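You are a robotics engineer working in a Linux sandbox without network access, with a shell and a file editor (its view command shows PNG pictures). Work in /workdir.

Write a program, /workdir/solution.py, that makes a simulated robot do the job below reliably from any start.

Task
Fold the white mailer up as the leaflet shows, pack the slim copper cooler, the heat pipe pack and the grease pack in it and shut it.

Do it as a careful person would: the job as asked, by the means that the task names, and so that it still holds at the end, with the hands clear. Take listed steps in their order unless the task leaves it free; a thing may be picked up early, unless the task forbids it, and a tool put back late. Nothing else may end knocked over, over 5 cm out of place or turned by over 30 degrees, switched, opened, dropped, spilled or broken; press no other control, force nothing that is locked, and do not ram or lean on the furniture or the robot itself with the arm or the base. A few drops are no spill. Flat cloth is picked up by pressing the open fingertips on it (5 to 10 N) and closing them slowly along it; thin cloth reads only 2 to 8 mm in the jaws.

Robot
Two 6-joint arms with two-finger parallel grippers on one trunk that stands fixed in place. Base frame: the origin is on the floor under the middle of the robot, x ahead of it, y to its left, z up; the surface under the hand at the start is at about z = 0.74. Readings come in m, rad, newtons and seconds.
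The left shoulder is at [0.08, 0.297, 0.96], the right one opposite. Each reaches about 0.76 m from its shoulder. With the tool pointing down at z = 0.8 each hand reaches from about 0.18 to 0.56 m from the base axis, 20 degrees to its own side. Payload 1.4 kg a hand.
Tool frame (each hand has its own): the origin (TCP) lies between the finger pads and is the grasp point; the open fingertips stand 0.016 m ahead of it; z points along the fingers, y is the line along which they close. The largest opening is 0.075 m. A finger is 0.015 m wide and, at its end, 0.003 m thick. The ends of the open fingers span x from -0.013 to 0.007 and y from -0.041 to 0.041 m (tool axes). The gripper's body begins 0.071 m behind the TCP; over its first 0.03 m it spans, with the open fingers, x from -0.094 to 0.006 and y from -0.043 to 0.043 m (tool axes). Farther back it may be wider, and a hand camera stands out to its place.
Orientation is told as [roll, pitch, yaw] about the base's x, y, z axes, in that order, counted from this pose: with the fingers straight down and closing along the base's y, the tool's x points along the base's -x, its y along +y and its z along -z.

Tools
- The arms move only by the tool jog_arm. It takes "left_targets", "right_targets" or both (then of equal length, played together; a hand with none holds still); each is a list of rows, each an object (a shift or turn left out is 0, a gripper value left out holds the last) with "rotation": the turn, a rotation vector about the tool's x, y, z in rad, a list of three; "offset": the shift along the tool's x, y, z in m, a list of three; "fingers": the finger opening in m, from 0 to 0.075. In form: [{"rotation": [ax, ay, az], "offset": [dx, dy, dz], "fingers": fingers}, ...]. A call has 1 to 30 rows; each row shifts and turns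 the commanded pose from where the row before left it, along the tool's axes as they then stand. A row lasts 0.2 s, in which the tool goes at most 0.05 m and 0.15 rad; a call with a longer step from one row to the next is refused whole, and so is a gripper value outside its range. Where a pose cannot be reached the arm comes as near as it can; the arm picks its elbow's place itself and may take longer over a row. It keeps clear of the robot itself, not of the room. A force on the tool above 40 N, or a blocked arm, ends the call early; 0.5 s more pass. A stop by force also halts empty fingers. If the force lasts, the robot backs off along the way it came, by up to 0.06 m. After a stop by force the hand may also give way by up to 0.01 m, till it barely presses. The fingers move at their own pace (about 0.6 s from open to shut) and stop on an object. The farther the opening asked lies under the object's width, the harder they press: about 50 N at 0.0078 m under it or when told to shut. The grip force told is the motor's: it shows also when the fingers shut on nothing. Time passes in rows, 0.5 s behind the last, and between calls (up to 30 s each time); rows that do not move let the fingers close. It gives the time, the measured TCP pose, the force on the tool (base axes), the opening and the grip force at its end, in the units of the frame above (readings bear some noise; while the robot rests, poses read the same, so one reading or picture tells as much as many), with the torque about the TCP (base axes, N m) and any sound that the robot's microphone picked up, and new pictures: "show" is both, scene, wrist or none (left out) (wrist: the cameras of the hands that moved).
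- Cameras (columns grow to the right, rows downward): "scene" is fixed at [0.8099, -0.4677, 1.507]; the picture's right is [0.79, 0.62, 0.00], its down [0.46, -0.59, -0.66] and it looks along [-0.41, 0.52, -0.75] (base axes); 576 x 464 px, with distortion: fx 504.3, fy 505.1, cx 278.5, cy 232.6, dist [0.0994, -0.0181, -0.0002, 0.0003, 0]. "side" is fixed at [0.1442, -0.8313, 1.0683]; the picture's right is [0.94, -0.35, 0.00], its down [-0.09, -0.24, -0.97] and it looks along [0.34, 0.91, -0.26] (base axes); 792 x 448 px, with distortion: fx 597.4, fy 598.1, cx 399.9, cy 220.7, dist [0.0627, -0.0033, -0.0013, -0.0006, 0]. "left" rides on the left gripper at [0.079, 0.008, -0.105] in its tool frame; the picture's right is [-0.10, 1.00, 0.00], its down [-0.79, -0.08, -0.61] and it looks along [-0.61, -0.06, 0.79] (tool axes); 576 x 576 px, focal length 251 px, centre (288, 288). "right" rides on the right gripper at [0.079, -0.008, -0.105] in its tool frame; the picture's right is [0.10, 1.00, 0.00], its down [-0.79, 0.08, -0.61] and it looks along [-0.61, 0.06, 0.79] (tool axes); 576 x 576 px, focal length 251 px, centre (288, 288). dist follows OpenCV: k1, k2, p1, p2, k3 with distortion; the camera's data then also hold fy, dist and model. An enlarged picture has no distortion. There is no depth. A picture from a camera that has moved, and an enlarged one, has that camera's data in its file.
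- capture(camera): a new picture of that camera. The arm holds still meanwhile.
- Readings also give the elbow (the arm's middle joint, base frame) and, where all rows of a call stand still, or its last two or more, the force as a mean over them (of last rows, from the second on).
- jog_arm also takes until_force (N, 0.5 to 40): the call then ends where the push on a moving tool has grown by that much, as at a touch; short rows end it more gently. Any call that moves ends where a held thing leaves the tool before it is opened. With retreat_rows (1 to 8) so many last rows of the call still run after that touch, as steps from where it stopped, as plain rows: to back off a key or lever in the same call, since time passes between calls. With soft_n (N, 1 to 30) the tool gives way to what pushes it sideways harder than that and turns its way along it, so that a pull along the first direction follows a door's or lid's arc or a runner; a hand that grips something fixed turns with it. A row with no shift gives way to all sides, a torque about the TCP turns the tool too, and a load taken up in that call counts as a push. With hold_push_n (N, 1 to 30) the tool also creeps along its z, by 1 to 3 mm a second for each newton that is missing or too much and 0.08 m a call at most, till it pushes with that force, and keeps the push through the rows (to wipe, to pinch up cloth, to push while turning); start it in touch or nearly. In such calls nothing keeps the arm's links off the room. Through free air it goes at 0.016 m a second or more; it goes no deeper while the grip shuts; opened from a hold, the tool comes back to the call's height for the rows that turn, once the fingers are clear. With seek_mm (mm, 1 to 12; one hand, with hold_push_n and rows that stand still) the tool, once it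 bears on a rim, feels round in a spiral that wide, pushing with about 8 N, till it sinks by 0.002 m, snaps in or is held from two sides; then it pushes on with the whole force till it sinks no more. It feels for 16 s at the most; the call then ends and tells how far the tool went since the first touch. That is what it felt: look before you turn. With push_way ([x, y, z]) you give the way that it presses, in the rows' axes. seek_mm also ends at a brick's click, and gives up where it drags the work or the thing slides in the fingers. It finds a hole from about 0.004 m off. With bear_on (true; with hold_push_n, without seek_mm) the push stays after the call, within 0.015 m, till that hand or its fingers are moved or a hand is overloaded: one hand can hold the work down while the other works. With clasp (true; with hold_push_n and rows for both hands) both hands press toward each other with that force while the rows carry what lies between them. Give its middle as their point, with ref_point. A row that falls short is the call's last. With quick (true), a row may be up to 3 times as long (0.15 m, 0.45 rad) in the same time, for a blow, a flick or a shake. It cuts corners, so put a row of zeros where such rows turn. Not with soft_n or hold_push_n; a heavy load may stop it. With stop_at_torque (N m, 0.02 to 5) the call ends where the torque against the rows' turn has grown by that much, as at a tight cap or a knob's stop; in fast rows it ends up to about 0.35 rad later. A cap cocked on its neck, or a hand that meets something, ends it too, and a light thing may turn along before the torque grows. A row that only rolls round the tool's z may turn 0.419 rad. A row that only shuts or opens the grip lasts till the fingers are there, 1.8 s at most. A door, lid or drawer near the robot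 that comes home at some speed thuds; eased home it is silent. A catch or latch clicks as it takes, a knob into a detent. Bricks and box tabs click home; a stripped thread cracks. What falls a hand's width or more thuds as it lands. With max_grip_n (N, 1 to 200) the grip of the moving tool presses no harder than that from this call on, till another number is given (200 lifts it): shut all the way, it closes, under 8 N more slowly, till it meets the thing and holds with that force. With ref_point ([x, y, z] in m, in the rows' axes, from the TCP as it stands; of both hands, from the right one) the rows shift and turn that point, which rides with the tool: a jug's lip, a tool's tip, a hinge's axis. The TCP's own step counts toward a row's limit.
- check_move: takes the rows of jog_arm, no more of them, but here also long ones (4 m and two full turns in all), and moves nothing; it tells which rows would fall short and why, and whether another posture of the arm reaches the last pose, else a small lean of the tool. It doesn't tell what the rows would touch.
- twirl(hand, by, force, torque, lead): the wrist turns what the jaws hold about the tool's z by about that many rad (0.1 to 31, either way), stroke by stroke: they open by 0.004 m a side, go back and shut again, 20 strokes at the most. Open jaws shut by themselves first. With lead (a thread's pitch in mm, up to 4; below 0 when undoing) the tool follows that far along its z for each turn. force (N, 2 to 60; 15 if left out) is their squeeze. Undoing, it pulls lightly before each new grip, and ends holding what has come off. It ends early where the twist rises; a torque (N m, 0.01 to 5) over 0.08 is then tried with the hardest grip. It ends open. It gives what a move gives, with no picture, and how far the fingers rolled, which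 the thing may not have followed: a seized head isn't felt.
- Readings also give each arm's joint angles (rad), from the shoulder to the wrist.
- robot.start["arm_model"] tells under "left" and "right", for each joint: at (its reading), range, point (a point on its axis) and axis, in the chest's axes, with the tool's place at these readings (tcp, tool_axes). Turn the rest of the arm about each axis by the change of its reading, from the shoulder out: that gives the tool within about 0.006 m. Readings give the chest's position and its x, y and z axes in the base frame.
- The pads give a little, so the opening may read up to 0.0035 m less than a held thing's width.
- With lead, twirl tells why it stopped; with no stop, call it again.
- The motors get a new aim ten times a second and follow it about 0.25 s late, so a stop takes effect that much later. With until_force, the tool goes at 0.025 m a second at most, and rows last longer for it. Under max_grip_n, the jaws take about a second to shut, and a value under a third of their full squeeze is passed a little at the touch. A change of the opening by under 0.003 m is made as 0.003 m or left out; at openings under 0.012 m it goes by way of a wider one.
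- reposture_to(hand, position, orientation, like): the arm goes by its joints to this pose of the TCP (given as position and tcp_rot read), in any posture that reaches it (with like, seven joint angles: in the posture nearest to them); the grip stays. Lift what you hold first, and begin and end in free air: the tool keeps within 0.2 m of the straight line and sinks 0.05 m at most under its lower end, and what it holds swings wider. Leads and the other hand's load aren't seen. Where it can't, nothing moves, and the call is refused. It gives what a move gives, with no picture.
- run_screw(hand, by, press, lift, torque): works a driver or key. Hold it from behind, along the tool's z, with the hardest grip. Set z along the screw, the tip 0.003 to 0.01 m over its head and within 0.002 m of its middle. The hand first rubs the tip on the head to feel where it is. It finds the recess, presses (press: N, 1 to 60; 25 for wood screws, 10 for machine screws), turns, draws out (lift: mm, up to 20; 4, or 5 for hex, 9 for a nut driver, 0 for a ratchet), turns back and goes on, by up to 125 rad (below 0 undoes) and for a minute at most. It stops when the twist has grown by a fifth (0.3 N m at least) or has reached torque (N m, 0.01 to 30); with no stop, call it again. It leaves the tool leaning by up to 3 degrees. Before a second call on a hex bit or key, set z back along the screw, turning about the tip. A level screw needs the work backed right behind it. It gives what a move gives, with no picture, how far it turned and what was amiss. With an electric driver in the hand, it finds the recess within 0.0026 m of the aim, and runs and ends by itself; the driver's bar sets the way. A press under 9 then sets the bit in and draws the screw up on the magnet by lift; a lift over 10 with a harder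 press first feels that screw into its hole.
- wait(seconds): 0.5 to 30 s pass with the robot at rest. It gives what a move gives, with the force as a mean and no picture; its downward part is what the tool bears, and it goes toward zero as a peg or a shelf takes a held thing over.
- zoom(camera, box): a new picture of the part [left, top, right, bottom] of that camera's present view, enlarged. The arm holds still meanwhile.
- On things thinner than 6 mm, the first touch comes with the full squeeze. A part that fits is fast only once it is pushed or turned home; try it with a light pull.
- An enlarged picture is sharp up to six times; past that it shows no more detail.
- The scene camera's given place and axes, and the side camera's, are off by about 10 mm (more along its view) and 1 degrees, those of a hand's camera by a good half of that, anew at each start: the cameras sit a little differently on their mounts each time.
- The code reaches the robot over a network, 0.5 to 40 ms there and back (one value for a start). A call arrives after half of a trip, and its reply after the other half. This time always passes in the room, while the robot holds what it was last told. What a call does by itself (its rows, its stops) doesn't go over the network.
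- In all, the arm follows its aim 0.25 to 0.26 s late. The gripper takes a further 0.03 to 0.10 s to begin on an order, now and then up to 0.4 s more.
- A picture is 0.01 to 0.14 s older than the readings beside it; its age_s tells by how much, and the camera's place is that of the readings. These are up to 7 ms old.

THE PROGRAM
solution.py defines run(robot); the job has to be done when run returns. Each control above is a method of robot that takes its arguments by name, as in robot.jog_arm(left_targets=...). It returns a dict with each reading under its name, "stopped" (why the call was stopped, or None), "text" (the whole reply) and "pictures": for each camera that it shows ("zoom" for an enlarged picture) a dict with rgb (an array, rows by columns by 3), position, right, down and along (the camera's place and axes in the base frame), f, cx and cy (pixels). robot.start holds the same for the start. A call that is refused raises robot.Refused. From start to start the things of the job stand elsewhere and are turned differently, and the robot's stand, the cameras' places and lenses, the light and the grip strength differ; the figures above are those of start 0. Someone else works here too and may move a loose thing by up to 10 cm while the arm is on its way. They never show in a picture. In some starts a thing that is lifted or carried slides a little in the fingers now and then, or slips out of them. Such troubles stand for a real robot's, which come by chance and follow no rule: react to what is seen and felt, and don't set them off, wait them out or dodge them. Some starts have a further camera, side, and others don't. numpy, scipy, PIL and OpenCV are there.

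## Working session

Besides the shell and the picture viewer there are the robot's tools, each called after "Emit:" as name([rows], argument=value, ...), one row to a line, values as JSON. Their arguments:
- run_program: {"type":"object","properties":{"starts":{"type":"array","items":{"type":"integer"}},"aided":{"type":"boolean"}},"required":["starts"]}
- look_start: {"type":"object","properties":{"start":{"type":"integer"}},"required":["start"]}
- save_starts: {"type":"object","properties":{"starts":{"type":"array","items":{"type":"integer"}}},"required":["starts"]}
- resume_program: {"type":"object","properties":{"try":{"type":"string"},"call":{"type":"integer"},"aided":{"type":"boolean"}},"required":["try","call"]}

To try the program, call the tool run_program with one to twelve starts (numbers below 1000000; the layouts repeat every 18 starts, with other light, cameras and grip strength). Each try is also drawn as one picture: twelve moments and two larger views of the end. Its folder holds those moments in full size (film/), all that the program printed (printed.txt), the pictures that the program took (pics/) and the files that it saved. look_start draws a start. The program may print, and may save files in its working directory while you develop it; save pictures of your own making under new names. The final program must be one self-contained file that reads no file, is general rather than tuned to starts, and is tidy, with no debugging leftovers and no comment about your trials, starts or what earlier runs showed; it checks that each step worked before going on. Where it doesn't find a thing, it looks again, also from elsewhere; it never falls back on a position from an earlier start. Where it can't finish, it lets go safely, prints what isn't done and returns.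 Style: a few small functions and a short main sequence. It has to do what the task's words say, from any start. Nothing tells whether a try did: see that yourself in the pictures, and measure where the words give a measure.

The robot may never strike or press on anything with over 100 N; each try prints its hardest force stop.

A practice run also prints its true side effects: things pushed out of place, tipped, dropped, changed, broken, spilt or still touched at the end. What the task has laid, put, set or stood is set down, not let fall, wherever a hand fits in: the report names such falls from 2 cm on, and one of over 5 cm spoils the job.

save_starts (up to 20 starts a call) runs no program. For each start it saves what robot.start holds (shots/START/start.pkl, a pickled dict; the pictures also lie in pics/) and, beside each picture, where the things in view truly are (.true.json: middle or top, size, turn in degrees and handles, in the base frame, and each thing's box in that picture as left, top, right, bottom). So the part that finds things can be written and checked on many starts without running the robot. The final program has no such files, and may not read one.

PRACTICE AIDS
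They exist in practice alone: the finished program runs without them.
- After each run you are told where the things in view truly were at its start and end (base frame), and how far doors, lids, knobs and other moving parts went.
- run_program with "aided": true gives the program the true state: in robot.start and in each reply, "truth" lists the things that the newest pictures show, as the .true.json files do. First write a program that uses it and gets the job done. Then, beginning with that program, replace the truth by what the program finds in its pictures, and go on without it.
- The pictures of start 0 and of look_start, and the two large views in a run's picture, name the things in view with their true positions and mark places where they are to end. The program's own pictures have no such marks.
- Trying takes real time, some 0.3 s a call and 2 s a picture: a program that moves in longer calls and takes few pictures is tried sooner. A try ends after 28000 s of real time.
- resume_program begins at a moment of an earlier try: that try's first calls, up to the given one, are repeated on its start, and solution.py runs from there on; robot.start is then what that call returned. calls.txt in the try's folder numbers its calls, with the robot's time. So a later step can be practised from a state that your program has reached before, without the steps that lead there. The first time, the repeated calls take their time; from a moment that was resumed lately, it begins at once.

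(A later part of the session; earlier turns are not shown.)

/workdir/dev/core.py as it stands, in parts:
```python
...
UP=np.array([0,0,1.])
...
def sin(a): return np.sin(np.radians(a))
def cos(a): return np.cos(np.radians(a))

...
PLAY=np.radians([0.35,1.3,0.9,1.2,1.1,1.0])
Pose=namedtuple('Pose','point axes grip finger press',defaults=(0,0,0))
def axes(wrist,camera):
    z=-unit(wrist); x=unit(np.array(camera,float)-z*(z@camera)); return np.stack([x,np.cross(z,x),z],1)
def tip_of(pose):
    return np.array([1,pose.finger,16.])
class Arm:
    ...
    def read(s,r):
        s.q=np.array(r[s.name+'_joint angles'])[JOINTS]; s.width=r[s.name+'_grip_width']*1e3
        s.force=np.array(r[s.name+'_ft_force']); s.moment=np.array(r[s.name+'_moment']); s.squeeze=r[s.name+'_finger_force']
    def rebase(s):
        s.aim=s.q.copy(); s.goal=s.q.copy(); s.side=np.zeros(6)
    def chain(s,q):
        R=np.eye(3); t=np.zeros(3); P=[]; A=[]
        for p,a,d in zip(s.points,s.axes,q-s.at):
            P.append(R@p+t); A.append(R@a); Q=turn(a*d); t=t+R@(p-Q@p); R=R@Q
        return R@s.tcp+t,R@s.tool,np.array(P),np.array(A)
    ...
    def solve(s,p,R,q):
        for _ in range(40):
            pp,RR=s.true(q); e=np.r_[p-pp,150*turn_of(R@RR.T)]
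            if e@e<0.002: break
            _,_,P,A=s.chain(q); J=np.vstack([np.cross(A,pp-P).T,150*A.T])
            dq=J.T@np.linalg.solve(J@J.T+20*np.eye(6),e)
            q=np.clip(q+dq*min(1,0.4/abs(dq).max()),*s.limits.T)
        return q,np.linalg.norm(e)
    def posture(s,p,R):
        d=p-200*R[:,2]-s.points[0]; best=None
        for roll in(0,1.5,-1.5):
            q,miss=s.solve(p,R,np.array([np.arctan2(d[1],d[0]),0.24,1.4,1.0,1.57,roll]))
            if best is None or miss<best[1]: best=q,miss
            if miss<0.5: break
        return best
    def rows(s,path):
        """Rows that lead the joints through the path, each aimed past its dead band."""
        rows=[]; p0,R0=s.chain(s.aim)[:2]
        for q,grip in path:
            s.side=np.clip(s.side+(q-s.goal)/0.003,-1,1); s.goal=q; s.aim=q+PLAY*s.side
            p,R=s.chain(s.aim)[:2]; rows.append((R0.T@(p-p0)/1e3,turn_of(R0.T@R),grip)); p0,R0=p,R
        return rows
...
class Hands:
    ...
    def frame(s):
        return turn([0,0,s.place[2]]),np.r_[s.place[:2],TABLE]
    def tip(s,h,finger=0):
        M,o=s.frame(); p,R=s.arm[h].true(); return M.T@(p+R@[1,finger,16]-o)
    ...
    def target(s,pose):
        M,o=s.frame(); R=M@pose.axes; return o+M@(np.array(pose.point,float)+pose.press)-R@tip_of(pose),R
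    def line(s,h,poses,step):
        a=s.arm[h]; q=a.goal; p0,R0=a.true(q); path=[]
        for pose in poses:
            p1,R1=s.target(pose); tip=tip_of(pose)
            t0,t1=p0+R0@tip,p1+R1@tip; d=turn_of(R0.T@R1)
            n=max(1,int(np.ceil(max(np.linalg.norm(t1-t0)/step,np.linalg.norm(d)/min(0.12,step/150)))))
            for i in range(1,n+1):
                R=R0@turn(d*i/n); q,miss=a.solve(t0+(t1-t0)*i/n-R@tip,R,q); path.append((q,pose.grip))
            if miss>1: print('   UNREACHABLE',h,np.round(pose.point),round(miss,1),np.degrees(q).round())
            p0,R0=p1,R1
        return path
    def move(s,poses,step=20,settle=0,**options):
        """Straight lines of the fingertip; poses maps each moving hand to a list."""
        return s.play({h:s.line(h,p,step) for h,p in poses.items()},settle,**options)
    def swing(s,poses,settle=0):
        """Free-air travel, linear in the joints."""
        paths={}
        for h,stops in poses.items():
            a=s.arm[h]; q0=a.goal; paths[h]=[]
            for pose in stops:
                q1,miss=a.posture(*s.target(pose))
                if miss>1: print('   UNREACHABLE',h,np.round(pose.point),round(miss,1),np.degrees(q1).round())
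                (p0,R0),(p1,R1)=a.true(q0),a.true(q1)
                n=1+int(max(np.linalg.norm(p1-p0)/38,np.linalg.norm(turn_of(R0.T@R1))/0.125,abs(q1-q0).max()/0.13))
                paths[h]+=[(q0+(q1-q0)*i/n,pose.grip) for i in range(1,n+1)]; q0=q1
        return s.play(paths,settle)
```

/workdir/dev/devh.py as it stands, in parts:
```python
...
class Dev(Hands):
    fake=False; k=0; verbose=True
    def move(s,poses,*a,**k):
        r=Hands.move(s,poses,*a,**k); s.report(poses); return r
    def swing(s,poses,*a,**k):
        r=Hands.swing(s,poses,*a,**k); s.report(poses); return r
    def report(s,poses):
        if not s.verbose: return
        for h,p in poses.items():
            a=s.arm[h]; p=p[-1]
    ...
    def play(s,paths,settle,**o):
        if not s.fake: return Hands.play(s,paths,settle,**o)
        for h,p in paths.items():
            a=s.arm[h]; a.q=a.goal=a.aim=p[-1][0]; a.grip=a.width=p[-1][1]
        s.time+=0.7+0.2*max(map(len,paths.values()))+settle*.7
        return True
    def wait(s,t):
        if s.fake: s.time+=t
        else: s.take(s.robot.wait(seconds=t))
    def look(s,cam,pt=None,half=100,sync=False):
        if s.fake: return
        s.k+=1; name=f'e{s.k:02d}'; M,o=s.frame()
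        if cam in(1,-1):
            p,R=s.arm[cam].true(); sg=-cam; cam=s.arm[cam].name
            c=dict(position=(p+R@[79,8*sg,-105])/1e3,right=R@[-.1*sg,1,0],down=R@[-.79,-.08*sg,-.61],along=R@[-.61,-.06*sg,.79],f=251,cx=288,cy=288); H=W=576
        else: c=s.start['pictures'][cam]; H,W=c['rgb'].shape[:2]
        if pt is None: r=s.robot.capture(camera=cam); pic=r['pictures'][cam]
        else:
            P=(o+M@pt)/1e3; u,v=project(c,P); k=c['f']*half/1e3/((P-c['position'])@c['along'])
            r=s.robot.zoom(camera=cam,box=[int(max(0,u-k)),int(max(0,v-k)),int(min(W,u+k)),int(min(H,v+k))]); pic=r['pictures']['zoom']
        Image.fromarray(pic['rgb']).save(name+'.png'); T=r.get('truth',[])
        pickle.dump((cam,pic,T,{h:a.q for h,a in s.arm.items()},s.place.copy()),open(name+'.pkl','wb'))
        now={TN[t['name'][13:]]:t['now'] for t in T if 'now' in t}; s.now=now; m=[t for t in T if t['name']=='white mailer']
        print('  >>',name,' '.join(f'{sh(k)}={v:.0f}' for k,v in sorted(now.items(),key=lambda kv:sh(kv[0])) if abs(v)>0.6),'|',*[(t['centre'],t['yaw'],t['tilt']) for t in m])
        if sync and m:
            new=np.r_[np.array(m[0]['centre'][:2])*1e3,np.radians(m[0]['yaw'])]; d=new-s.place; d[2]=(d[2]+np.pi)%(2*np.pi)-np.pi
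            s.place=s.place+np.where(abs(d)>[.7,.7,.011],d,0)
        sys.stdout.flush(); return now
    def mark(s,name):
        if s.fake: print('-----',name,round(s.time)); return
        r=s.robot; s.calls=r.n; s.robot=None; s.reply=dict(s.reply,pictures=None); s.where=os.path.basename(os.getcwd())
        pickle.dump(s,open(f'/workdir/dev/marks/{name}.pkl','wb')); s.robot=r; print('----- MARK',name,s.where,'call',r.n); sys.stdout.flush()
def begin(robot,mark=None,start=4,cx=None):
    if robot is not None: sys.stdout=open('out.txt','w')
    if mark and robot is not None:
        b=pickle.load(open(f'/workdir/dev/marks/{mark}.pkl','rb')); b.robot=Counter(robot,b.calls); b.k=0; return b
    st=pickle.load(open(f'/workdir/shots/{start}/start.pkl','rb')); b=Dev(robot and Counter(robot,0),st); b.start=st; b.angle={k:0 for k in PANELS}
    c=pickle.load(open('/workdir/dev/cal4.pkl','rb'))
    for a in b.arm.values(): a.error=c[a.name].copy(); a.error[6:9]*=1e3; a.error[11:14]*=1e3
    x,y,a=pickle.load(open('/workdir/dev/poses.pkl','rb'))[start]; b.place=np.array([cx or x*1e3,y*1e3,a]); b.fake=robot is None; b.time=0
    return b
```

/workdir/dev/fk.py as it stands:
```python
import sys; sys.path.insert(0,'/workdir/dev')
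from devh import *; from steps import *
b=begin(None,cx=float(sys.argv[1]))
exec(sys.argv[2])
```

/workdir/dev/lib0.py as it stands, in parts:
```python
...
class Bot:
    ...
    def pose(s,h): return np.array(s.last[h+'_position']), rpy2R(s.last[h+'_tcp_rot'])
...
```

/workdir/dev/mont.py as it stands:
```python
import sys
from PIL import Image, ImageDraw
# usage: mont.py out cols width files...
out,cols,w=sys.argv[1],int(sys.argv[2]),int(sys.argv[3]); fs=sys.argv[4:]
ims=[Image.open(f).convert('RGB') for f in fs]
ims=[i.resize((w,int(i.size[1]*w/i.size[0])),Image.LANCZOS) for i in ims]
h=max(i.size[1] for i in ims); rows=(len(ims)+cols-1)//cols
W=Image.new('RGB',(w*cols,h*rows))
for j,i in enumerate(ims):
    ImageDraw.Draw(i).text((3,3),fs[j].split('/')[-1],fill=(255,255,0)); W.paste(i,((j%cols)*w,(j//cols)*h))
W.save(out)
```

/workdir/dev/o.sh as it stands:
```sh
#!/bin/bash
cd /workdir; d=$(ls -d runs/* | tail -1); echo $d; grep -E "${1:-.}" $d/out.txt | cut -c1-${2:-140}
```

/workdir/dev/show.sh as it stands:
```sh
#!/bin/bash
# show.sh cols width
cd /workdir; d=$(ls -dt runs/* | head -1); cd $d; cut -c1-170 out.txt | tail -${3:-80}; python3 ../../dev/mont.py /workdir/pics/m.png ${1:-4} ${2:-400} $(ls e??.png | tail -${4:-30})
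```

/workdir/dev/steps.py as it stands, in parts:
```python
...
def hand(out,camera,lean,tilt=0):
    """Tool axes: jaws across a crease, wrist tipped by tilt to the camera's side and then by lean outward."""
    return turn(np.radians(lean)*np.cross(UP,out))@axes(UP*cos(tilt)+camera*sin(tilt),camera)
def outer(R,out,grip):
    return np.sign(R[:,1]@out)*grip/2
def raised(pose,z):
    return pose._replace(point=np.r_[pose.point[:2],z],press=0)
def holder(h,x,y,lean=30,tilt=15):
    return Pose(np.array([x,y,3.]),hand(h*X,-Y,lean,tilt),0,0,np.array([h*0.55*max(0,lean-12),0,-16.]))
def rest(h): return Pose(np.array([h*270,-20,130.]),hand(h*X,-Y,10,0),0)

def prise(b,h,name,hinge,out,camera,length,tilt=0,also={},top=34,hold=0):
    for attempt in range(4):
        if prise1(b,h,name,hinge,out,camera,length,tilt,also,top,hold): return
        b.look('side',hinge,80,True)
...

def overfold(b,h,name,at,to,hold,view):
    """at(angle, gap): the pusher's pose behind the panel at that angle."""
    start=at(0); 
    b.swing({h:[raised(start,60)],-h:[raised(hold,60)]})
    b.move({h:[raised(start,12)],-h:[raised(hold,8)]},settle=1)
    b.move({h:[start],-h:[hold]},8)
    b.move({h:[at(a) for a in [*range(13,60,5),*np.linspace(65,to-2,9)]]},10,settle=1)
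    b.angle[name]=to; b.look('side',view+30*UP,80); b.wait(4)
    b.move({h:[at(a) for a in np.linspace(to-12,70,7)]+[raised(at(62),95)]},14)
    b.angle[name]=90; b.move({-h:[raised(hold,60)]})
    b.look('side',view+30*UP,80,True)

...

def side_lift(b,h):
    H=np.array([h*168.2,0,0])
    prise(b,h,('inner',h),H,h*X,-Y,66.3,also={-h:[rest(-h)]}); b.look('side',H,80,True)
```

```bash
cd /workdir; python3 - <<'E'
s=open('dev/core.py').read()
s=s.replace("Pose=namedtuple('Pose','point axes grip finger press',defaults=(0,0,0))","STIFFNESS=np.array([80,70,70,30,20,20])*1e3\nPose=namedtuple('Pose','point axes grip finger force',defaults=(0,0,np.zeros(3)))")
s=s.replace("s.aim=s.q.copy(); s.goal=s.q.copy(); s.side=np.zeros(6)","s.aim=s.q.copy(); s.goal=s.q.copy(); s.side=np.zeros(6); s.bend=np.zeros(6); s.push=np.zeros(3)")
s=s.replace("    def posture(s,p,R):","""    def levers(s,q,tip):
        p,R,P,A=s.chain(q); return np.cross(A,p+R@tip-P)
    def posture(s,p,R):""")
s=s.replace("""        for q,grip in path:
            s.side=np.clip(s.side+(q-s.goal)/0.003,-1,1); s.goal=q; s.aim=q+PLAY*s.side
""","""        for q,bend,grip in path:
            s.side=np.clip(s.side+(q+bend-s.goal-s.bend)/0.003,-1,1); s.goal,s.bend=q,bend; s.aim=q+bend+PLAY*s.side
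""")
s=s.replace("o+M@(np.array(pose.point,float)+pose.press)-R@tip_of(pose),R","o+M@np.array(pose.point,float)-R@tip_of(pose),R")
s=s.replace("p1,R1=s.target(pose); tip=tip_of(pose)\n","p1,R1=s.target(pose); tip=tip_of(pose); f0,a.push=a.push,s.frame()[0]@pose.force\n")
s=s.replace("n=max(1,int(np.ceil(max(np.linalg.norm(t1-t0)/step,","n=max(1,int(np.ceil(max(np.linalg.norm(t1-t0)/step,np.linalg.norm(a.push-f0)/6,")
s=s.replace("q,miss=a.solve(t0+(t1-t0)*i/n-R@tip,R,q); path.append((q,pose.grip))","q,miss=a.solve(t0+(t1-t0)*i/n-R@tip,R,q)\n                path.append((q,a.levers(q,tip)@(f0+(a.push-f0)*i/n)/STIFFNESS,pose.grip))")
s=s.replace("paths[h]+=[(q0+(q1-q0)*i/n,pose.grip) for i in range(1,n+1)]; q0=q1","paths[h]+=[(q0+(q1-q0)*i/n,np.zeros(6),pose.grip) for i in range(1,n+1)]; q0=q1; a.push=np.zeros(3)")
s+='''    def lacking(s,h,pose):
        """The further force that would bring the fingertip to its place."""
        a=s.arm[h]; J=a.levers(a.q,tip_of(pose))@s.frame()[0]; miss=pose.point-s.tip(h,pose.finger)
        if pose.force[2]<-PRESS: miss[2]=0
        force=np.linalg.solve(J.T@(J/STIFFNESS[:,None]),miss)
        if pose.force[2]<-PRESS: force[2]=0
        return force
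    def track(s,stages,step=10,gain=0.6,after=None):
        """Moves through stages of poses under load, making up for what the soft joints give."""
        extra={h:np.zeros(3) for h in(1,-1)}
        for stage in stages:
            s.move({h:[p._replace(force=p.force+extra[h]) for p in poses] for h,poses in stage.items()},step)
            for h,poses in stage.items(): extra[h]=np.clip(extra[h]+gain*s.lacking(h,poses[-1]),-8,8)
            if after: after(extra)
        return extra
PRESS=7.9
'''
open('dev/core.py','w').write(s)
s=open('dev/devh.py').read()
s=s.replace("a.grip=a.width=p[-1][1]","a.grip=a.width=p[-1][2]")
s=s.replace("b.k=0; return b","b.k=0\n        for a in b.arm.values():\n            if not hasattr(a,'bend'): a.bend=np.zeros(6); a.push=np.zeros(3)\n        return b")
s=s.replace("""if abs(v)>0.6),'|'""","""if abs(v-s.shown.get(k,0))>0.9),'|'""").replace("        if sync and m:","        s.shown={**s.shown,**{k:v for k,v in now.items() if abs(v-s.shown.get(k,0))>0.9}}\n        if sync and m:")
s=s.replace("fake=False; k=0; verbose=True","fake=False; k=0; verbose=True; shown={}")
open('dev/devh.py','w').write(s)
s=open('dev/steps.py').read()
s=s.replace("press=0)","force=np.zeros(3))").replace("def holder(h,x,y,lean=30,tilt=15):","def holder(h,x,y,lean=30,tilt=15,press=12):").replace("np.array([x,y,3.]),hand(h*X,-Y,lean,tilt),0,0,np.array([h*0.55*max(0,lean-12),0,-16.]))","np.array([x,y,2.]),hand(h*X,-Y,lean,tilt),0,0,-press*UP)")
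open('dev/steps.py','w').write(s)
E
cat > solution.py <<'E'
import sys; sys.path.insert(0,'/workdir/dev')
from devh import *; from steps import *
def run(robot):
    b=begin(robot,'fp',cx=358)
    if b.fake: b.angle['back ear',1]=b.angle['back ear',-1]=92
    H=np.array([55,-56.5,0])
    def at(a):
        lean=np.interp(a,[13,45],[15,28]); R=hand(-Y,X,lean,np.interp(a,[13,100],[18,28]))
        u,z=(69.5,4.5) if a==0 else (67.5*cos(a)-14*sin(lean)-np.interp(a,[13,35],[4,7]),max(4.5,1.5+67.5*sin(a)-14*cos(lean))) if a<66 else (53*cos(a+3),1.5+53*sin(a+3))
        return Pose(H-u*Y+z*UP,R,75,outer(R,-Y,75),(Y*sin(a)+UP*cos(a))*np.interp(a,[15,40],[0,4]))
    hold=holder(-1,-22,18,22,3,16); start=at(0); h=1
    b.swing({h:[raised(start,60)],-h:[raised(hold,60)]})
    b.move({h:[raised(start,12)],-h:[raised(hold,8)]},settle=1)
    b.move({h:[start],-h:[raised(hold,2),hold]},8)
    hold=hold._replace(point=b.tip(-1))
    def after(e): print('   extra',e[1],e[-1]); b.look('side',H+np.array([0,0,30]),90)
    b.track([{h:[at(a)],-h:[hold]} for a in (15,22,30,40,50,62,75,90,105,120,135,148)],8,after=after)
E
python3 -c "
from solution import *
run(None)" | grep -E "ARM|UNR|BEAM"
```

```text
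R [  55. -126.   60.] q [59, 10, 132, 12, 93, -32] ARM:30
L [-22.  18.  60.] q [30, 33, 104, 26, 73, 34] ARM:30
R [  55. -126.   12.] q [59, 19, 136, -1, 93, -32] ARM:31
L [-22.  18.   8.] q [30, 40, 106, 16, 73, 34] ARM:31
R [  55. -126.    4.] q [59, 20, 136, -3, 93, -32] BEAM:9(rail) ARM:31
L [-22.  18.   2.] q [30, 41, 107, 15, 73, 34] ARM:31
R [  55. -114.    6.] q [58, 21, 135, -3, 93, -34] ARM:32
L [-22.  18.   2.] q [30, 41, 107, 15, 73, 34] ARM:32
R [  55. -109.   14.] q [58, 18, 137, -4, 95, -35] ARM:37
L [-22.  18.   2.] q [30, 41, 107, 15, 73, 34] ARM:37
R [  55. -103.   22.] q [59, 16, 138, -6, 97, -35] ARM:43
L [-22.  18.   2.] q [30, 41, 107, 15, 73, 34] ARM:43
R [ 55. -10.  27.] q [44, 21, 135, -18, 88, -50] ARM:43
L [-22.  18.   2.] q [30, 41, 107, 15, 73, 34] ARM:43
```

Emit:
resume_program(try="033_start4", call=151, aided=true)

```text
start 4: the program ran to its end; ended at 169 s after 44 calls; force stops 0; side effects: parcel is still touched; parcel front is still touched; picture: runs/040_start4/film.png
truly, at the start (base frame, m): white mailer middle [0.359, 0.013, 0.741], turned -90.0 degrees; slim copper cooler middle [0.464, 0.322, 0.748], turned 128.0 degrees; white mailer inside top [0.363, 0.013, 0.743], turned -90.0 degrees; heat pipe pack middle [0.448, -0.297, 0.748], turned -32.0 degrees; grease pack middle [0.633, 0.233, 0.748], turned -173.0 degrees; white mailer right outer wall middle [0.358, -0.115, 0.741], turned to -0.0 degrees (shut 90.0, open 0.0); white mailer right front ear middle [0.269, -0.101, 0.741], turned to -0.0 degrees (shut 90.0, open 0.0); white mailer right wall top middle [0.358, -0.152, 0.741], turned to 0.0 degrees (shut 90.0, open 0.0); white mailer right inner wall middle [0.358, -0.189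, 0.741], turned to 0.0 degrees (shut 90.0, open 0.0); white mailer right back ear middle [0.448, -0.103, 0.741], turned to 0.0 degrees (shut 90.0, open 0.0); white mailer front wall middle [0.269, 0.014, 0.741], turned to 0.0 degrees (shut 90.0, open 0.0); white mailer back wall middle [0.45, 0.012, 0.741], turned to -0.0 degrees (shut 90.0, open 0.0); white mailer right lid wing middle [0.538, -0.096, 0.741], turned to 0.0 degrees (shut 90.0, open 0.0); white mailer left front ear middle [0.271, 0.129, 0.741], turned to -0.0 degrees (shut 90.0, open 0.0); white mailer lid middle [0.539, 0.011, 0.741], turned to -0.0 degrees (shut 90.0, open 0.0); white mailer left outer wall middle [0.361, 0.14, 0.741], turned to -0.0 degrees (shut 90.0, open 0.0)
truly, at the end (base frame, m): white mailer middle [0.362, 0.014, 0.741], turned -88.0 degrees; slim copper cooler middle [0.464, 0.322, 0.748], turned 128.0 degrees; white mailer inside top [0.366, 0.014, 0.743], turned -88.0 degrees; heat pipe pack middle [0.448, -0.297, 0.748], turned -32.0 degrees; grease pack middle [0.633, 0.233, 0.748], turned -173.0 degrees; white mailer front wall middle [0.333, 0.013, 0.761], turned to 143.8 degrees (shut 90.0, open 0.0); white mailer right front ear middle [0.331, -0.101, 0.767], turned to -17.8 degrees (shut 90.0, open 0.0); white mailer back wall middle [0.453, 0.016, 0.741], turned to 0.0 degrees (shut 90.0, open 0.0); white mailer right outer wall middle [0.366, -0.114, 0.742], turned to 0.1 degrees (shut 90.0, open 0.0); white mailer right back ear middle [0.454, -0.073, 0.767], turned to 91.7 degrees (shut 90.0, open 0.0); white mailer left back ear middle [0.449, 0.105, 0.767], turned to 91.4 degrees (shut 90.0, open 0.0); white mailer left front ear middle [0.324, 0.127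, 0.767], turned to -17.8 degrees (shut 90.0, open 0.0); white mailer left outer wall middle [0.359, 0.141, 0.742], turned to 0.1 degrees (shut 90.0, open 0.0); white mailer right wall top middle [0.367, -0.151, 0.742], turned to -1.1 degrees (shut 90.0, open 0.0); white mailer left wall top middle [0.358, 0.179, 0.742], turned to -0.8 degrees (shut 90.0, open 0.0); white mailer right inner wall middle [0.368, -0.187, 0.746], turned to 8.3 degrees (shut 90.0, open 0.0)
truly, parts that move: white mailer right outer wall turns from 90 (shut) to 0 (open) degrees: -0 at the start, -0 to 0.1 on the way, 0.1 at the end; white mailer right front ear turns from 90 (shut) to 0 (open) degrees: -0 at the start, -17.8 to -0 on the way, -17.8 at the end; white mailer right wall top turns from 90 (shut) to 0 (open) degrees: 0 at the start, -1.1 to 0 on the way, -1.1 at the end; white mailer right inner wall turns from 90 (shut) to 0 (open) degrees: 0 at the start, 0 to 8.3 on the way, 8.3 at the end; white mailer right back ear turns from 90 (shut) to 0 (open) degrees: 0 at the start, 0 to 91.7 on the way, 91.7 at the end; white mailer front wall turns from 90 (shut) to 0 (open) degrees: 0 at the start, 0 to 143.8 on the way, 143.8 at the end; white mailer back wall turns from 90 (shut) to 0 (open) degrees: -0 at the start, -0 to -0 on the way, 0 at the end; white mailer right lid wing turns from 90 (shut) to 0 (open) degrees: 0 at the start, 0 to 0 on the way, 0 at the end
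```

```bash
cd /workdir; dev/show.sh 4 400 52 12
```

```text
R [  55. -126.   12.] e [ 4.2 -1.4 -2.4] F [ 4. -3.  2.] w 74.5/0 t 152
L [-22.  18.   8.] e [ 1.3 -3.4 -1.1] F [-3. -7.  4.] w 0.0/45 t 152
R [  55. -126.    4.] e [ 3.2 -2.8 -1.6] F [-1.  0.  4.] w 74.5/0 t 153
L [-22.  18.   2.] e [ 1.2 -7.9 -2.7] F [-0.  2. 21.] w 0.0/44 t 153
R [  55. -114.    6.] e [ 3.8 -4.9 -3.1] F [ 6. -7.  4.] w 74.7/1 t 154
L [-21.  10.  -1.] e [0.3 0.6 0.9] F [-1.  6. 15.] w 0.0/44 t 154
   extra [-0.2  0.6  0.2] [-0.1 -0.1  0. ]
  >> e01 F=15 be+=92 be-=91 i+=8 t+=-1 | ([0.358, 0.016, 0.741], -91.0, 0)
R [  55. -109.   14.] e [ 3.  -6.5 -1.9] F [-6.  2. -4.] w 74.7/1 t 156
L [-21.  10.  -1.] e [0.5 0.5 0.8] F [-3.  5. 16.] w 0.0/44 t 156
   extra [-0.8  1.9 -0.8] [-0.3 -0.2  0. ]
  >> e02 F=22 | ([0.358, 0.016, 0.741], -91.0, 0)
R [  55. -103.   22.] e [ 3.6 -6.3 -1.5] F [-5.  1. -4.] w 74.9/2 t 157
L [-21.  10.  -1.] e [0.3 0.1 0.7] F [-3.  3. 17.] w 0.0/45 t 157
   extra [-1.9  3.6 -2.6] [-0.4 -0.3  0. ]
  >> e03 F=31 | ([0.358, 0.016, 0.741], -91.0, 0)
R [ 55. -95.  32.] e [ 3.5 -5.6 -0.8] F [-5.  0. -4.] w 74.9/2 t 158
L [-21.  10.  -1.] e [-0.3 -0.9 -0. ] F [-1.  6. 18.] w 0.0/44 t 158
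   extra [-3.3  5.4 -5.1] [-0.3 -0.1  0. ]
  >> e04 F=41 | ([0.358, 0.016, 0.741], -91.0, 0)
R [ 55. -86.  41.] e [ 1.9  2.  -0.3] F [-5. -2. -4.] w 74.9/2 t 159
L [-21.  10.  -1.] e [0.6 0.6 1.2] F [-1.  4. 17.] w 0.0/45 t 159
   extra [-3.5  4.9 -4.9] [-0.5 -0.2  0. ]
  >> e05 F=57 | ([0.358, 0.016, 0.741], -91.0, 0)
R [ 55. -75.  49.] e [ 1.8 -1.5 -3.6] F [ 0. -5. -9.] w 74.9/2 t 161
L [-21.  10.  -1.] e [ 0.  -0.6  0.3] F [-1.  5. 17.] w 0.0/44 t 161
   extra [-3.   4.5 -3.4] [-0.5 -0.1  0. ]
  >> e06 F=65 | ([0.358, 0.016, 0.741], -91.0, 0)
R [ 55. -68.  53.] e [ 6.6 -0.1 -6.5] F [-1. -3. -9.] w 74.9/2 t 162
L [-21.  10.  -1.] e [1.5 2.2 0.7] F [-1.  2. 15.] w 0.0/45 t 162
   extra [-2.7  3.2 -1.2] [-1.  -0.6  0. ]
  >> e07 F=67 | ([0.362, 0.014, 0.742], -88.0, 0)
R [ 55. -54.  54.] e [ 6.4 -6.6 -6.3] F [ 5. -9.  0.] w 74.9/2 t 163
L [-21.  10.  -1.] e [ 0.8  1.1 -0.3] F [-0.  1. 18.] w 0.0/44 t 163
   extra [-3.5  4.2 -1.3] [-1.3 -0.8  0. ]
  >> e08 F=77 | ([0.362, 0.014, 0.741], -88.0, 0)
R [ 55. -40.  52.] e [ 5.4 -2.7 -2.5] F [ 6. -9.  1.] w 74.9/2 t 165
L [-21.  10.  -1.] e [ 0.9  0.6 -0.5] F [-1.  2. 20.] w 0.0/44 t 165
   extra [-4.9  5.2 -2.6] [-1.6 -1.   0. ]
  >> e09 F=99 | ([0.362, 0.014, 0.741], -88.0, 0)
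R [ 55. -28.  46.] e [ 4.5  0.9 -2.6] F [ 5. -9.  3.] w 74.9/1 t 166
L [-21.  10.  -1.] e [ 0.8  0.4 -0.8] F [-1.  1. 21.] w 0.0/44 t 166
   extra [-5.3  4.7 -2.1] [-1.9 -1.1  0. ]
  >> e10 F=121 | ([0.362, 0.014, 0.741], -88.0, 0)
R [ 55. -17.  37.] e [ 3.6 -0.6 -1. ] F [  7. -10.   7.] w 74.7/1 t 167
L [-21.  10.  -1.] e [ 0.6  1.  -0.4] F [-1.  0. 21.] w 0.0/44 t 167
   extra [-6.3  5.2 -2.9] [-2.1 -1.3  0. ]
  >> e11 F=136 fe+=-2 fe-=-2 | ([0.362, 0.014, 0.741], -88.0, 0)
R [ 55. -10.  27.] e [ 3.3 -4.2  3.1] F [ 10. -13.  13.] w 74.7/0 t 169
L [-21.  10.  -1.] e [-0.4 -0.8 -1.5] F [-1.  1. 22.] w 0.0/45 t 169
   extra [-8.   8.  -7.5] [-1.9 -1.1  0. ]
  >> e12 F=144 fe+=-18 fe-=-18 | ([0.362, 0.014, 0.741], -88.0, 0)
```

```bash
cd /workdir; python3 - <<'E'
s=open('dev/core.py').read()
s=s.replace("np.linalg.solve(J.T@(J/STIFFNESS[:,None]),miss)","np.linalg.solve(J.T@(J/STIFFNESS[:,None])+1.5*np.eye(3),miss)").replace("gain=0.6,after","gain=0.9,after")
open('dev/core.py','w').write(s)
s=open('dev/steps.py').read()
i=s.index("def overfold"); j=s.index("def side_lift")
s=s[:i]+'''def press_down(b,h,hold,start,height=60):
    """Brings the pusher to its start and the other hand onto the base."""
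    b.swing({h:[raised(start,height)],-h:[raised(hold,height)]})
    b.move({h:[raised(start,start.point[2]+8)],-h:[raised(hold,8)]},settle=1)
    b.move({h:[start],-h:[raised(hold,0),hold]},8)
    return hold._replace(point=b.tip(-h))
def overfold(b,h,name,at,stops,hold,view,height=60):
    """at(angle): the pusher's pose behind the panel at that angle."""
    hold=press_down(b,h,hold,at(stops[0]),height)
    stages=[{h:[at(a) for a in np.linspace(u,v,2+int((v-u)/12))[1:]],-h:[hold]} for u,v in zip(stops,stops[1:])]
    extra=b.track(stages,10); print('   extra',extra[h],extra[-h])
    b.angle[name]=stops[-1]; b.look('side',view+30*UP,80); b.wait(4)
    back=[at(a) for a in np.linspace(stops[-1]-10,62,8)]; back=[p._replace(force=(p.force+extra[h])*max(0,1-i/4)*0.7) for i,p in enumerate(back)]
    b.move({h:back},14)
    b.angle[name]=90; b.move({h:[raised(back[-1],110)],-h:[raised(hold,2),raised(hold,height)]})
    b.look('side',view+30*UP,80,True)

def front_wall(b):
    H=np.array([70,-56.5,0])
    prise(b,1,'front',H,-Y,X,67.5,also={-1:[rest(-1)]},top=38,hold=4); b.look('side',H,80,True); b.mark('fp')
    front_over(b)
def front_over(b):
    H=np.array([55,-56.5,0])
    def at(a):
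        lean=np.interp(a,[13,45],[15,28]); R=hand(-Y,X,lean,np.interp(a,[13,100],[18,28]))
        u,z=(69.5,4.5) if a<5 else (67.5*cos(a)-15*sin(lean)-np.interp(a,[13,35],[4,7]),max(4.5,1.5+67.5*sin(a)-15*cos(lean))) if a<66 else (52*cos(a+3),1.5+52*sin(a+3))
        return Pose(H-u*Y+z*UP,R,75,outer(R,-Y,75),(Y*sin(a)+UP*cos(a))*np.interp(a,[15,40],[0,3.5]))
    overfold(b,1,'front',at,[0,15,24,36,50,68,90,110,128,138,140],holder(-1,-22,22,22,3,16),H)

def front_ear(b,h):
    H=np.array([h*90,-56.5,0]); R=lambda a:axes(h*X*sin(40)+UP*cos(40)+Y*np.interp(a,[90,160],[0,0.25]),h*X)
    at=lambda a:Pose(H+40*(h*X*cos(a)+Y*sin(a))+[0,np.interp(a,[60,120],[-3,3]),18],R(a),force=(Y*cos(a)-h*X*sin(a))*np.interp(a,[0,30],[0,1.5]))
    overfold(b,h,('front ear',h),at,[-40,60,120,155,157],holder(-h,-h*35,10,12,8),H,110)

def back_ear(b,h):
    H=np.array([h*90,76,0])
    prise(b,h,('back ear',h),H,h*X,-Y,52.7,tilt=15,also={-h:[rest(-h)]}); b.look('side',H,80,True)
    R=hand(h*X,-Y,40,10); at=lambda a:Pose(H+h*X*(68.7 if a<5 else 45.7 if a<15 else 40.7*cos(a))+UP*(3.5 if a<15 else 1.5+40.7*sin(a)),R,force=(UP*cos(a)-h*X*sin(a))*np.interp(a,[10,30],[0,1.5]))
    overfold(b,h,('back ear',h),at,[0,10,90,152,154],holder(-h,-h*25,35,15,15),H)

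'''+s[j:]
open('dev/steps.py','w').write(s)
E
cat > solution.py <<'E'
import sys; sys.path.insert(0,'/workdir/dev')
from devh import *; from steps import *
def run(robot):
    b=begin(robot,'fp')
    front_over(b); b.mark('fw')
    if b.now['front']>70: front_ear(b,1); b.mark('fe1'); front_ear(b,-1); b.mark('fe2')
E
```

```text
(no output)
```

Emit:
resume_program(try="033_start4", call=151, aided=true)

```text
start 4: the program ran to its end; ended at 220 s after 81 calls; force stops 0; side effects: none; picture: runs/041_start4/film.png
truly, at the start (base frame, m): white mailer middle [0.359, 0.013, 0.741], turned -90.0 degrees; slim copper cooler middle [0.464, 0.322, 0.748], turned 128.0 degrees; white mailer inside top [0.363, 0.013, 0.743], turned -90.0 degrees; heat pipe pack middle [0.448, -0.297, 0.748], turned -32.0 degrees; grease pack middle [0.633, 0.233, 0.748], turned -173.0 degrees; white mailer right outer wall middle [0.358, -0.115, 0.741], turned to -0.0 degrees (shut 90.0, open 0.0); white mailer right front ear middle [0.269, -0.101, 0.741], turned to -0.0 degrees (shut 90.0, open 0.0); white mailer right wall top middle [0.358, -0.152, 0.741], turned to 0.0 degrees (shut 90.0, open 0.0); white mailer right inner wall middle [0.358, -0.189, 0.741], turned to 0.0 degrees (shut 90.0, open 0.0); white mailer right back ear middle [0.448, -0.103, 0.741], turned to 0.0 degrees (shut 90.0, open 0.0); white mailer front wall middle [0.269, 0.014, 0.741], turned to 0.0 degrees (shut 90.0, open 0.0); white mailer back wall middle [0.45, 0.012, 0.741], turned to -0.0 degrees (shut 90.0, open 0.0); white mailer right lid wing middle [0.538, -0.096, 0.741], turned to 0.0 degrees (shut 90.0, open 0.0); white mailer left front ear middle [0.271,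 0.129, 0.741], turned to -0.0 degrees (shut 90.0, open 0.0); white mailer lid middle [0.539, 0.011, 0.741], turned to -0.0 degrees (shut 90.0, open 0.0); white mailer left outer wall middle [0.361, 0.14, 0.741], turned to -0.0 degrees (shut 90.0, open 0.0)
truly, at the end (base frame, m): white mailer middle [0.399, 0.011, 0.741], turned -91.0 degrees; slim copper cooler middle [0.464, 0.322, 0.748], turned 128.0 degrees; white mailer inside top [0.403, 0.011, 0.743], turned -91.0 degrees; heat pipe pack middle [0.448, -0.297, 0.748], turned -32.0 degrees; grease pack middle [0.633, 0.233, 0.748], turned -173.0 degrees; white mailer left front ear middle [0.34, 0.127, 0.774], turned to 1.5 degrees (shut 90.0, open 0.0); white mailer front wall middle [0.338, 0.012, 0.775], turned to 81.8 degrees (shut 90.0, open 0.0); white mailer right front ear middle [0.337, -0.103, 0.774], turned to 1.4 degrees (shut 90.0, open 0.0); white mailer right back ear middle [0.487, -0.079, 0.767], turned to 91.6 degrees (shut 90.0, open 0.0); white mailer left outer wall middle [0.401, 0.139, 0.741], turned to -0.0 degrees (shut 90.0, open 0.0); white mailer right outer wall middle [0.398, -0.116, 0.742], turned to 0.1 degrees (shut 90.0, open 0.0); white mailer left wall top middle [0.401, 0.176, 0.742], turned to 0.9 degrees (shut 90.0, open 0.0); white mailer back wall middle [0.49, 0.01, 0.741], turned to -0.0 degrees (shut 90.0, open 0.0); white mailer left inner wall middle [0.402, 0.212, 0.748], turned to 9.8 degrees (shut 90.0, open 0.0); white mailer right wall top middle [0.397, -0.154, 0.742], turned to 1.0 degrees (shut 90.0, open 0.0); white mailer left back ear middle [0.489, 0.099, 0.767], turned to 91.3 degrees (shut 90.0, open 0.0)
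truly, parts that move: white mailer right outer wall turns from 90 (shut) to 0 (open) degrees: -0 at the start, -1.7 to 0.4 on the way, 0.1 at the end; white mailer right front ear turns from 90 (shut) to 0 (open) degrees: -0 at the start, -12.2 to 11.1 on the way, 1.4 at the end; white mailer right wall top turns from 90 (shut) to 0 (open) degrees: 0 at the start, -1.1 to 1.6 on the way, 1 at the end; white mailer right inner wall turns from 90 (shut) to 0 (open) degrees: 0 at the start, 0 to 8.4 on the way, 8.4 at the end; white mailer right back ear turns from 90 (shut) to 0 (open) degrees: 0 at the start, 0 to 91.7 on the way, 91.6 at the end; white mailer front wall turns from 90 (shut) to 0 (open) degrees: 0 at the start, 0 to 140.9 on the way, 81.8 at the end; white mailer back wall turns from 90 (shut) to 0 (open) degrees: -0 at the start, -0 to -0 on the way, -0 at the end; white mailer right lid wing turns from 90 (shut) to 0 (open) degrees: 0 at the start, 0 to 0 on the way, 0 at the end
```

```bash
cd /workdir; dev/show.sh 3 500 0 6; dev/o.sh "extra|>>|MARK|STOP|UNR"
```

```text
runs/041_start4
   extra [-7.   4.6 -3.3] [-1.8 -1.   0. ]
  >> e01 F=140 be+=92 be-=91 fe+=-9 fe-=-9 i+=8 t+=-1 | ([0.363, 0.014, 0.741], -88.0, 0)
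  >> e02 F=82 fe+=-1 fe-=-1 | ([0.362, 0.013, 0.742], -88.0, 0)
----- MARK fw 041_start4 call 186
   extra [-3.3  4.4 -3.3] [-0.2 -3.1  0. ]
  >> e03 F=122 fe+=2 t+=1 | ([0.375, 0.015, 0.741], -81.0, 0)
  >> e04 F=82 | ([0.379, 0.013, 0.742], -79.0, 0)
----- MARK fe1 041_start4 call 209
   extra [ 1.4  2.4 -2.2] [-1.2 -3.8  0. ]
  >> e05 F=113 fe-=2 i-=10 | ([0.399, 0.01, 0.741], -90.0, 0)
  >> e06 F=82 | ([0.399, 0.011, 0.741], -91.0, 0)
----- MARK fe2 041_start4 call 232
```

```bash
cd /workdir; python3 - <<'E'
s=open('dev/steps.py').read()
s=s.replace("R=lambda a:axes(h*X*sin(40)+UP*cos(40)+Y*np.interp(a,[90,160],[0,0.25]),h*X)","R=lambda a:hand(h*X,-Y,52,-8)")
s=s.replace("H+40*(h*X*cos(a)+Y*sin(a))+[0,np.interp(a,[60,120],[-3,3]),18]","H+43*(h*X*cos(a)+Y*sin(a))+[0,np.interp(a,[60,120],[-7,6]),15]").replace("[-40,60,120,155,157],holder(-h,-h*35,10,12,8)","[-25,60,120,152,154],holder(-h,-h*35,0,12,3)")
open('dev/steps.py','w').write(s)
E
python3 dev/fk.py 362 "
b.angle['back ear',1]=b.angle['back ear',-1]=92; b.angle['front']=82; b.angle['inner',1]=b.angle['inner',-1]=10
front_ear(b,1)" 
cat > solution.py <<'E'
import sys; sys.path.insert(0,'/workdir/dev')
from devh import *; from steps import *
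def run(robot):
    b=begin(robot,'fw')
    front_ear(b,1); b.mark('fe1'); front_ear(b,-1); b.mark('fe2')
E
```

```text
R [129. -82. 110.] q [10, 19, 129, 29, 38, 8] 
L [-35.   0. 110.] q [34, 27, 97, 43, 82, 36] 
R [129. -82.  23.] q [10, 37, 132, 9, 38, 8] fe+:-1(f+1 t24)
L [-35.   0.   8.] q [34, 39, 105, 23, 82, 36] 
R [129. -82.  15.] q [10, 38, 132, 7, 38, 8] fe+:-1(f+1 t20)
L [-35.   0.   2.] q [34, 40, 105, 22, 82, 36] 
R [112. -26.  15.] q [11, 44, 117, 14, 38, 10] 
L [-35.   0.   2.] q [34, 40, 105, 22, 82, 36] 
R [ 69. -13.  15.] q [18, 46, 113, 8, 38, 20] 
L [-35.   0.   2.] q [34, 40, 105, 22, 82, 36] 
R [ 52. -30.  15.] q [21, 44, 117, 1, 39, 26] be+:-1(f+1 t64)
L [-35.   0.   2.] q [34, 40, 105, 22, 82, 36] 
R [ 51. -32.  15.] q [21, 44, 118, 0, 39, 26] be+:-1(f+1 t60)
L [-35.   0.   2.] q [34, 40, 105, 22, 82, 36] 
   extra [-0. -0.  0.] [0. 0. 0.]
R [110. -25.  15.] q [12, 45, 116, 14, 38, 10] 
R [110. -25. 110.] q [11, 28, 114, 32, 38, 10] 
L [-35.   0. 110.] q [34, 27, 97, 43, 82, 36] 
```

Emit:
resume_program(try="041_start4", call=186, aided=true)

```text
start 4: the program ran to its end; ended at 220 s after 46 calls; force stops 0; side effects: none; picture: runs/042_start4/film.png
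truly, at the start (base frame, m): white mailer middle [0.359, 0.013, 0.741], turned -90.0 degrees; slim copper cooler middle [0.464, 0.322, 0.748], turned 128.0 degrees; white mailer inside top [0.363, 0.013, 0.743], turned -90.0 degrees; heat pipe pack middle [0.448, -0.297, 0.748], turned -32.0 degrees; grease pack middle [0.633, 0.233, 0.748], turned -173.0 degrees; white mailer right outer wall middle [0.358, -0.115, 0.741], turned to -0.0 degrees (shut 90.0, open 0.0); white mailer right front ear middle [0.269, -0.101, 0.741], turned to -0.0 degrees (shut 90.0, open 0.0); white mailer right wall top middle [0.358, -0.152, 0.741], turned to 0.0 degrees (shut 90.0, open 0.0); white mailer right inner wall middle [0.358, -0.189, 0.741], turned to 0.0 degrees (shut 90.0, open 0.0); white mailer right back ear middle [0.448, -0.103, 0.741], turned to 0.0 degrees (shut 90.0, open 0.0); white mailer front wall middle [0.269, 0.014, 0.741], turned to 0.0 degrees (shut 90.0, open 0.0); white mailer back wall middle [0.45, 0.012, 0.741], turned to -0.0 degrees (shut 90.0, open 0.0); white mailer right lid wing middle [0.538, -0.096, 0.741], turned to 0.0 degrees (shut 90.0, open 0.0); white mailer left front ear middle [0.271, 0.129, 0.741], turned to -0.0 degrees (shut 90.0, open 0.0); white mailer lid middle [0.539, 0.011, 0.741], turned to -0.0 degrees (shut 90.0, open 0.0); white mailer left outer wall middle [0.361, 0.14, 0.741], turned to -0.0 degrees (shut 90.0, open 0.0)
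truly, at the end (base frame, m): white mailer middle [0.395, 0.015, 0.742], turned -91.0 degrees; slim copper cooler middle [0.464, 0.322, 0.748], turned 128.0 degrees; white mailer inside top [0.399, 0.015, 0.743], turned -91.0 degrees; heat pipe pack middle [0.448, -0.297, 0.748], turned -32.0 degrees; grease pack middle [0.633, 0.233, 0.748], turned -173.0 degrees; white mailer left front ear middle [0.355, 0.1, 0.779], turned to 101.3 degrees (shut 90.0, open 0.0); white mailer right front ear middle [0.353, -0.07, 0.779], turned to 101.3 degrees (shut 90.0, open 0.0); white mailer front wall middle [0.33, 0.015, 0.774], turned to 75.6 degrees (shut 90.0, open 0.0); white mailer left outer wall middle [0.396, 0.142, 0.742], turned to 0.5 degrees (shut 90.0, open 0.0); white mailer left wall top middle [0.396, 0.179, 0.742], turned to -0.9 degrees (shut 90.0, open 0.0); white mailer left inner wall middle [0.397, 0.216, 0.747], turned to 9.6 degrees (shut 90.0, open 0.0); white mailer right back ear middle [0.483, -0.075, 0.767], turned to 91.7 degrees (shut 90.0, open 0.0); white mailer right outer wall middle [0.393, -0.113, 0.742], turned to 0.0 degrees (shut 90.0, open 0.0); white mailer back wall middle [0.485, 0.014, 0.741], turned to -0.0 degrees (shut 90.0, open 0.0); white mailer left back ear middle [0.485, 0.103, 0.767], turned to 91.4 degrees (shut 90.0, open 0.0); white mailer right wall top middle [0.393, -0.15, 0.742], turned to -0.0 degrees (shut 90.0, open 0.0)
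truly, parts that move: white mailer right outer wall turns from 90 (shut) to 0 (open) degrees: -0 at the start, -0 to 0.5 on the way, 0 at the end; white mailer right front ear turns from 90 (shut) to 0 (open) degrees: -0 at the start, -12.2 to 172 on the way, 101.3 at the end; white mailer right wall top turns from 90 (shut) to 0 (open) degrees: 0 at the start, -1.1 to 0 on the way, -0 at the end; white mailer right inner wall turns from 90 (shut) to 0 (open) degrees: 0 at the start, 0 to 8.4 on the way, 8.4 at the end; white mailer right back ear turns from 90 (shut) to 0 (open) degrees: 0 at the start, 0 to 91.7 on the way, 91.7 at the end; white mailer front wall turns from 90 (shut) to 0 (open) degrees: 0 at the start, 0 to 140.9 on the way, 75.6 at the end; white mailer back wall turns from 90 (shut) to 0 (open) degrees: -0 at the start, -0.2 to -0 on the way, -0 at the end; white mailer right lid wing turns from 90 (shut) to 0 (open) degrees: 0 at the start, 0 to 0 on the way, 0 at the end
```

```bash
cd /workdir; dev/show.sh 2 600 0 6; dev/o.sh "extra|>>|MARK|STOP|UNR"
```

```text
runs/042_start4
   extra [ 0.8 -0.4  1. ] [-0.2 -0.3  0. ]
  >> e01 F=72 fe+=172 t+=0 | ([0.381, 0.025, 0.741], -87.0, 0)
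  >> e02 fe+=101 | ([0.381, 0.025, 0.742], -87.0, 0)
----- MARK fe1 042_start4 call 209
   extra [-0.5  0.1  0.9] [ 0.6 -0.4  0. ]
  >> e03 F=76 fe-=172 i-=10 | ([0.395, 0.015, 0.741], -91.0, 0)
  >> e04 fe-=101 | ([0.395, 0.015, 0.742], -91.0, 0)
----- MARK fe2 042_start4 call 232
```

```bash
cd /workdir; head -24 runs/042_start4/out.txt | cut -c1-110
```

```text
R [129. -82. 110.] e [ 2.3  0.1 -1.4] F [-2. -7.  1.] w 0.0/43 t 178
L [-35.   0. 110.] e [-0.7 -1.9 -2.4] F [-0.  1. -4.] w 0.0/45 t 178
R [129. -82.  23.] e [0.2 2.  0.2] F [-0.  2. -2.] w 0.0/44 t 180
L [-35.   0.   8.] e [-0.2  0.4  0. ] F [-5. -7.  3.] w 0.0/45 t 180
R [129. -82.  15.] e [ 0.7 -0.8 -1.4] F [-0. -4.  3.] w 0.0/43 t 182
L [-35.   0.   2.] e [ 0.1 -3.4 -1.7] F [-0.  3. 18.] w 0.0/44 t 182
R [112. -26.  15.] e [1.8 7.4 2.3] F [ 4. -6.  4.] w 0.0/43 t 184
L [-35.  -3.   0.] e [-0.1  1.   0.8] F [ 1.  5. 14.] w 0.0/44 t 184
R [ 69. -13.  15.] e [ 0.4 -5.1 -3.6] F [3. 4. 2.] w 0.0/44 t 186
L [-35.  -3.   0.] e [0.7 0.5 0.9] F [-1.  4. 14.] w 0.0/44 t 186
R [ 52. -30.  15.] e [-1.4 -1.1 -2.2] F [ 1.  9. -4.] w 0.0/44 t 187
L [-35.  -3.   0.] e [0.1 1.  0.9] F [-1.  2. 15.] w 0.0/44 t 187
R [ 51. -32.  15.] e [-2.1 -0.2  0.2] F [ 0.  8. -4.] w 0.0/44 t 188
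L [-35.  -3.   0.] e [ 0.1 -0.3  0.1] F [-0.  3. 16.] w 0.0/45 t 188
   extra [ 0.8 -0.4  1. ] [-0.2 -0.3  0. ]
  >> e01 F=72 fe+=172 t+=0 | ([0.381, 0.025, 0.741], -87.0, 0)
R [110. -25.  15.] e [ 3.1 -3.6 -4.2] F [-1.  5. -5.] w 0.0/44 t 195
R [110. -25. 110.] e [ 1.8  0.1 -1.9] F [ 0. -1. -4.] w 0.0/44 t 198
L [-35.  -3. 110.] e [-1.4 -2.8 -2. ] F [-0.  1. -4.] w 0.0/44 t 198
  >> e02 fe+=101 | ([0.381, 0.025, 0.742], -87.0, 0)
----- MARK fe1 042_start4 call 209
L [-129.  -82.  110.] e [-0.9 -1.  -2.9] F [-0.  6. -4.] w 0.0/44 t 200
R [ 35.   0. 110.] e [-1.2 -1.2  0.7] F [ 4. -6.  0.] w 0.0/43 t 200
L [-129.  -82.   23.] e [ 0.3 -4.7 -0.1] F [ 1. -1. -4.] w 0.0/44 t 203
```

View /workdir/pics/m.png

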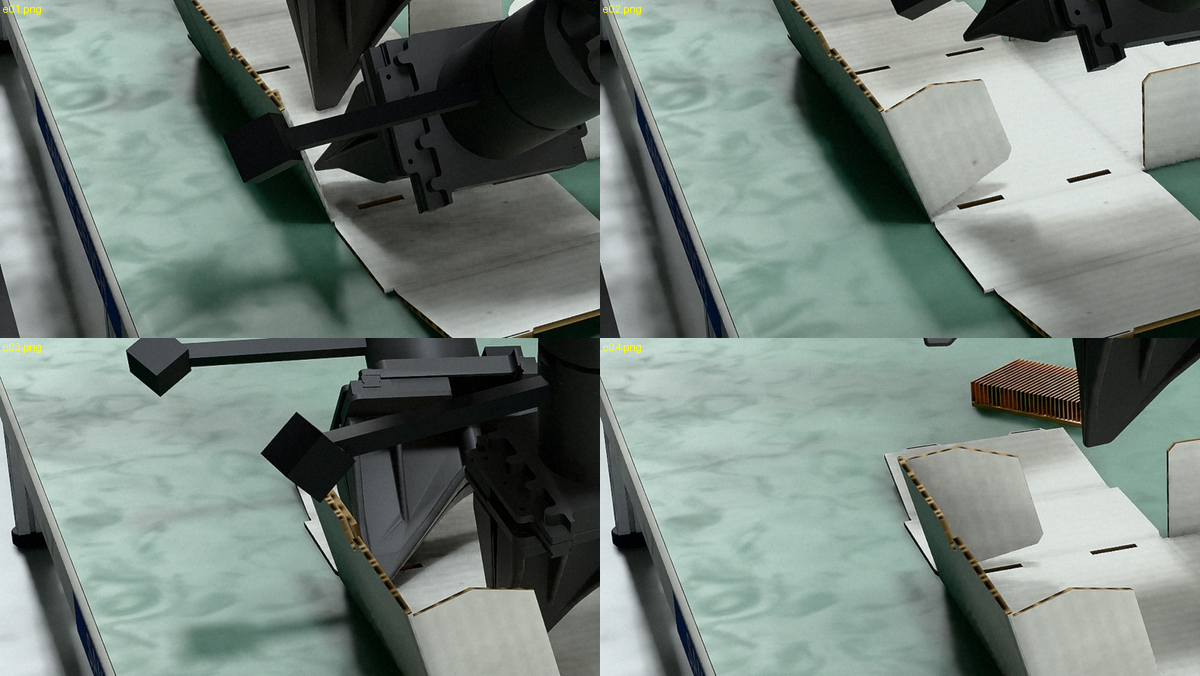

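```bash
cd /workdir; python3 - <<'E'
s=open('dev/steps.py').read()
s=s.replace("R=lambda a:hand(h*X,-Y,52,-8)","R=lambda a:hand(h*X,-Y,52,np.interp(a,[60,150],[0,4]))")
s=s.replace("H+43*(h*X*cos(a)+Y*sin(a))+[0,np.interp(a,[60,120],[-7,6]),15]","H+np.interp(a,[-30,-10],[62,44])*(h*X*cos(a)+Y*sin(a))+[0,np.interp(a,[60,120],[-7,6]),15]").replace("[-25,60,120,152,154]","[-30,60,120,146,148]")
open('dev/steps.py','w').write(s)
E
python3 dev/fk.py 362 "
b.angle['back ear',1]=b.angle['back ear',-1]=92; b.angle['front']=82; b.angle['inner',1]=b.angle['inner',-1]=10
front_ear(b,1)" | grep :
```

```text
R [144. -94.  23.] q [7, 31, 145, -7, 39, 13] BEAM:-6(cam)
R [144. -94.  15.] q [7, 33, 145, -9, 39, 13] BEAM:-6(cam)
```

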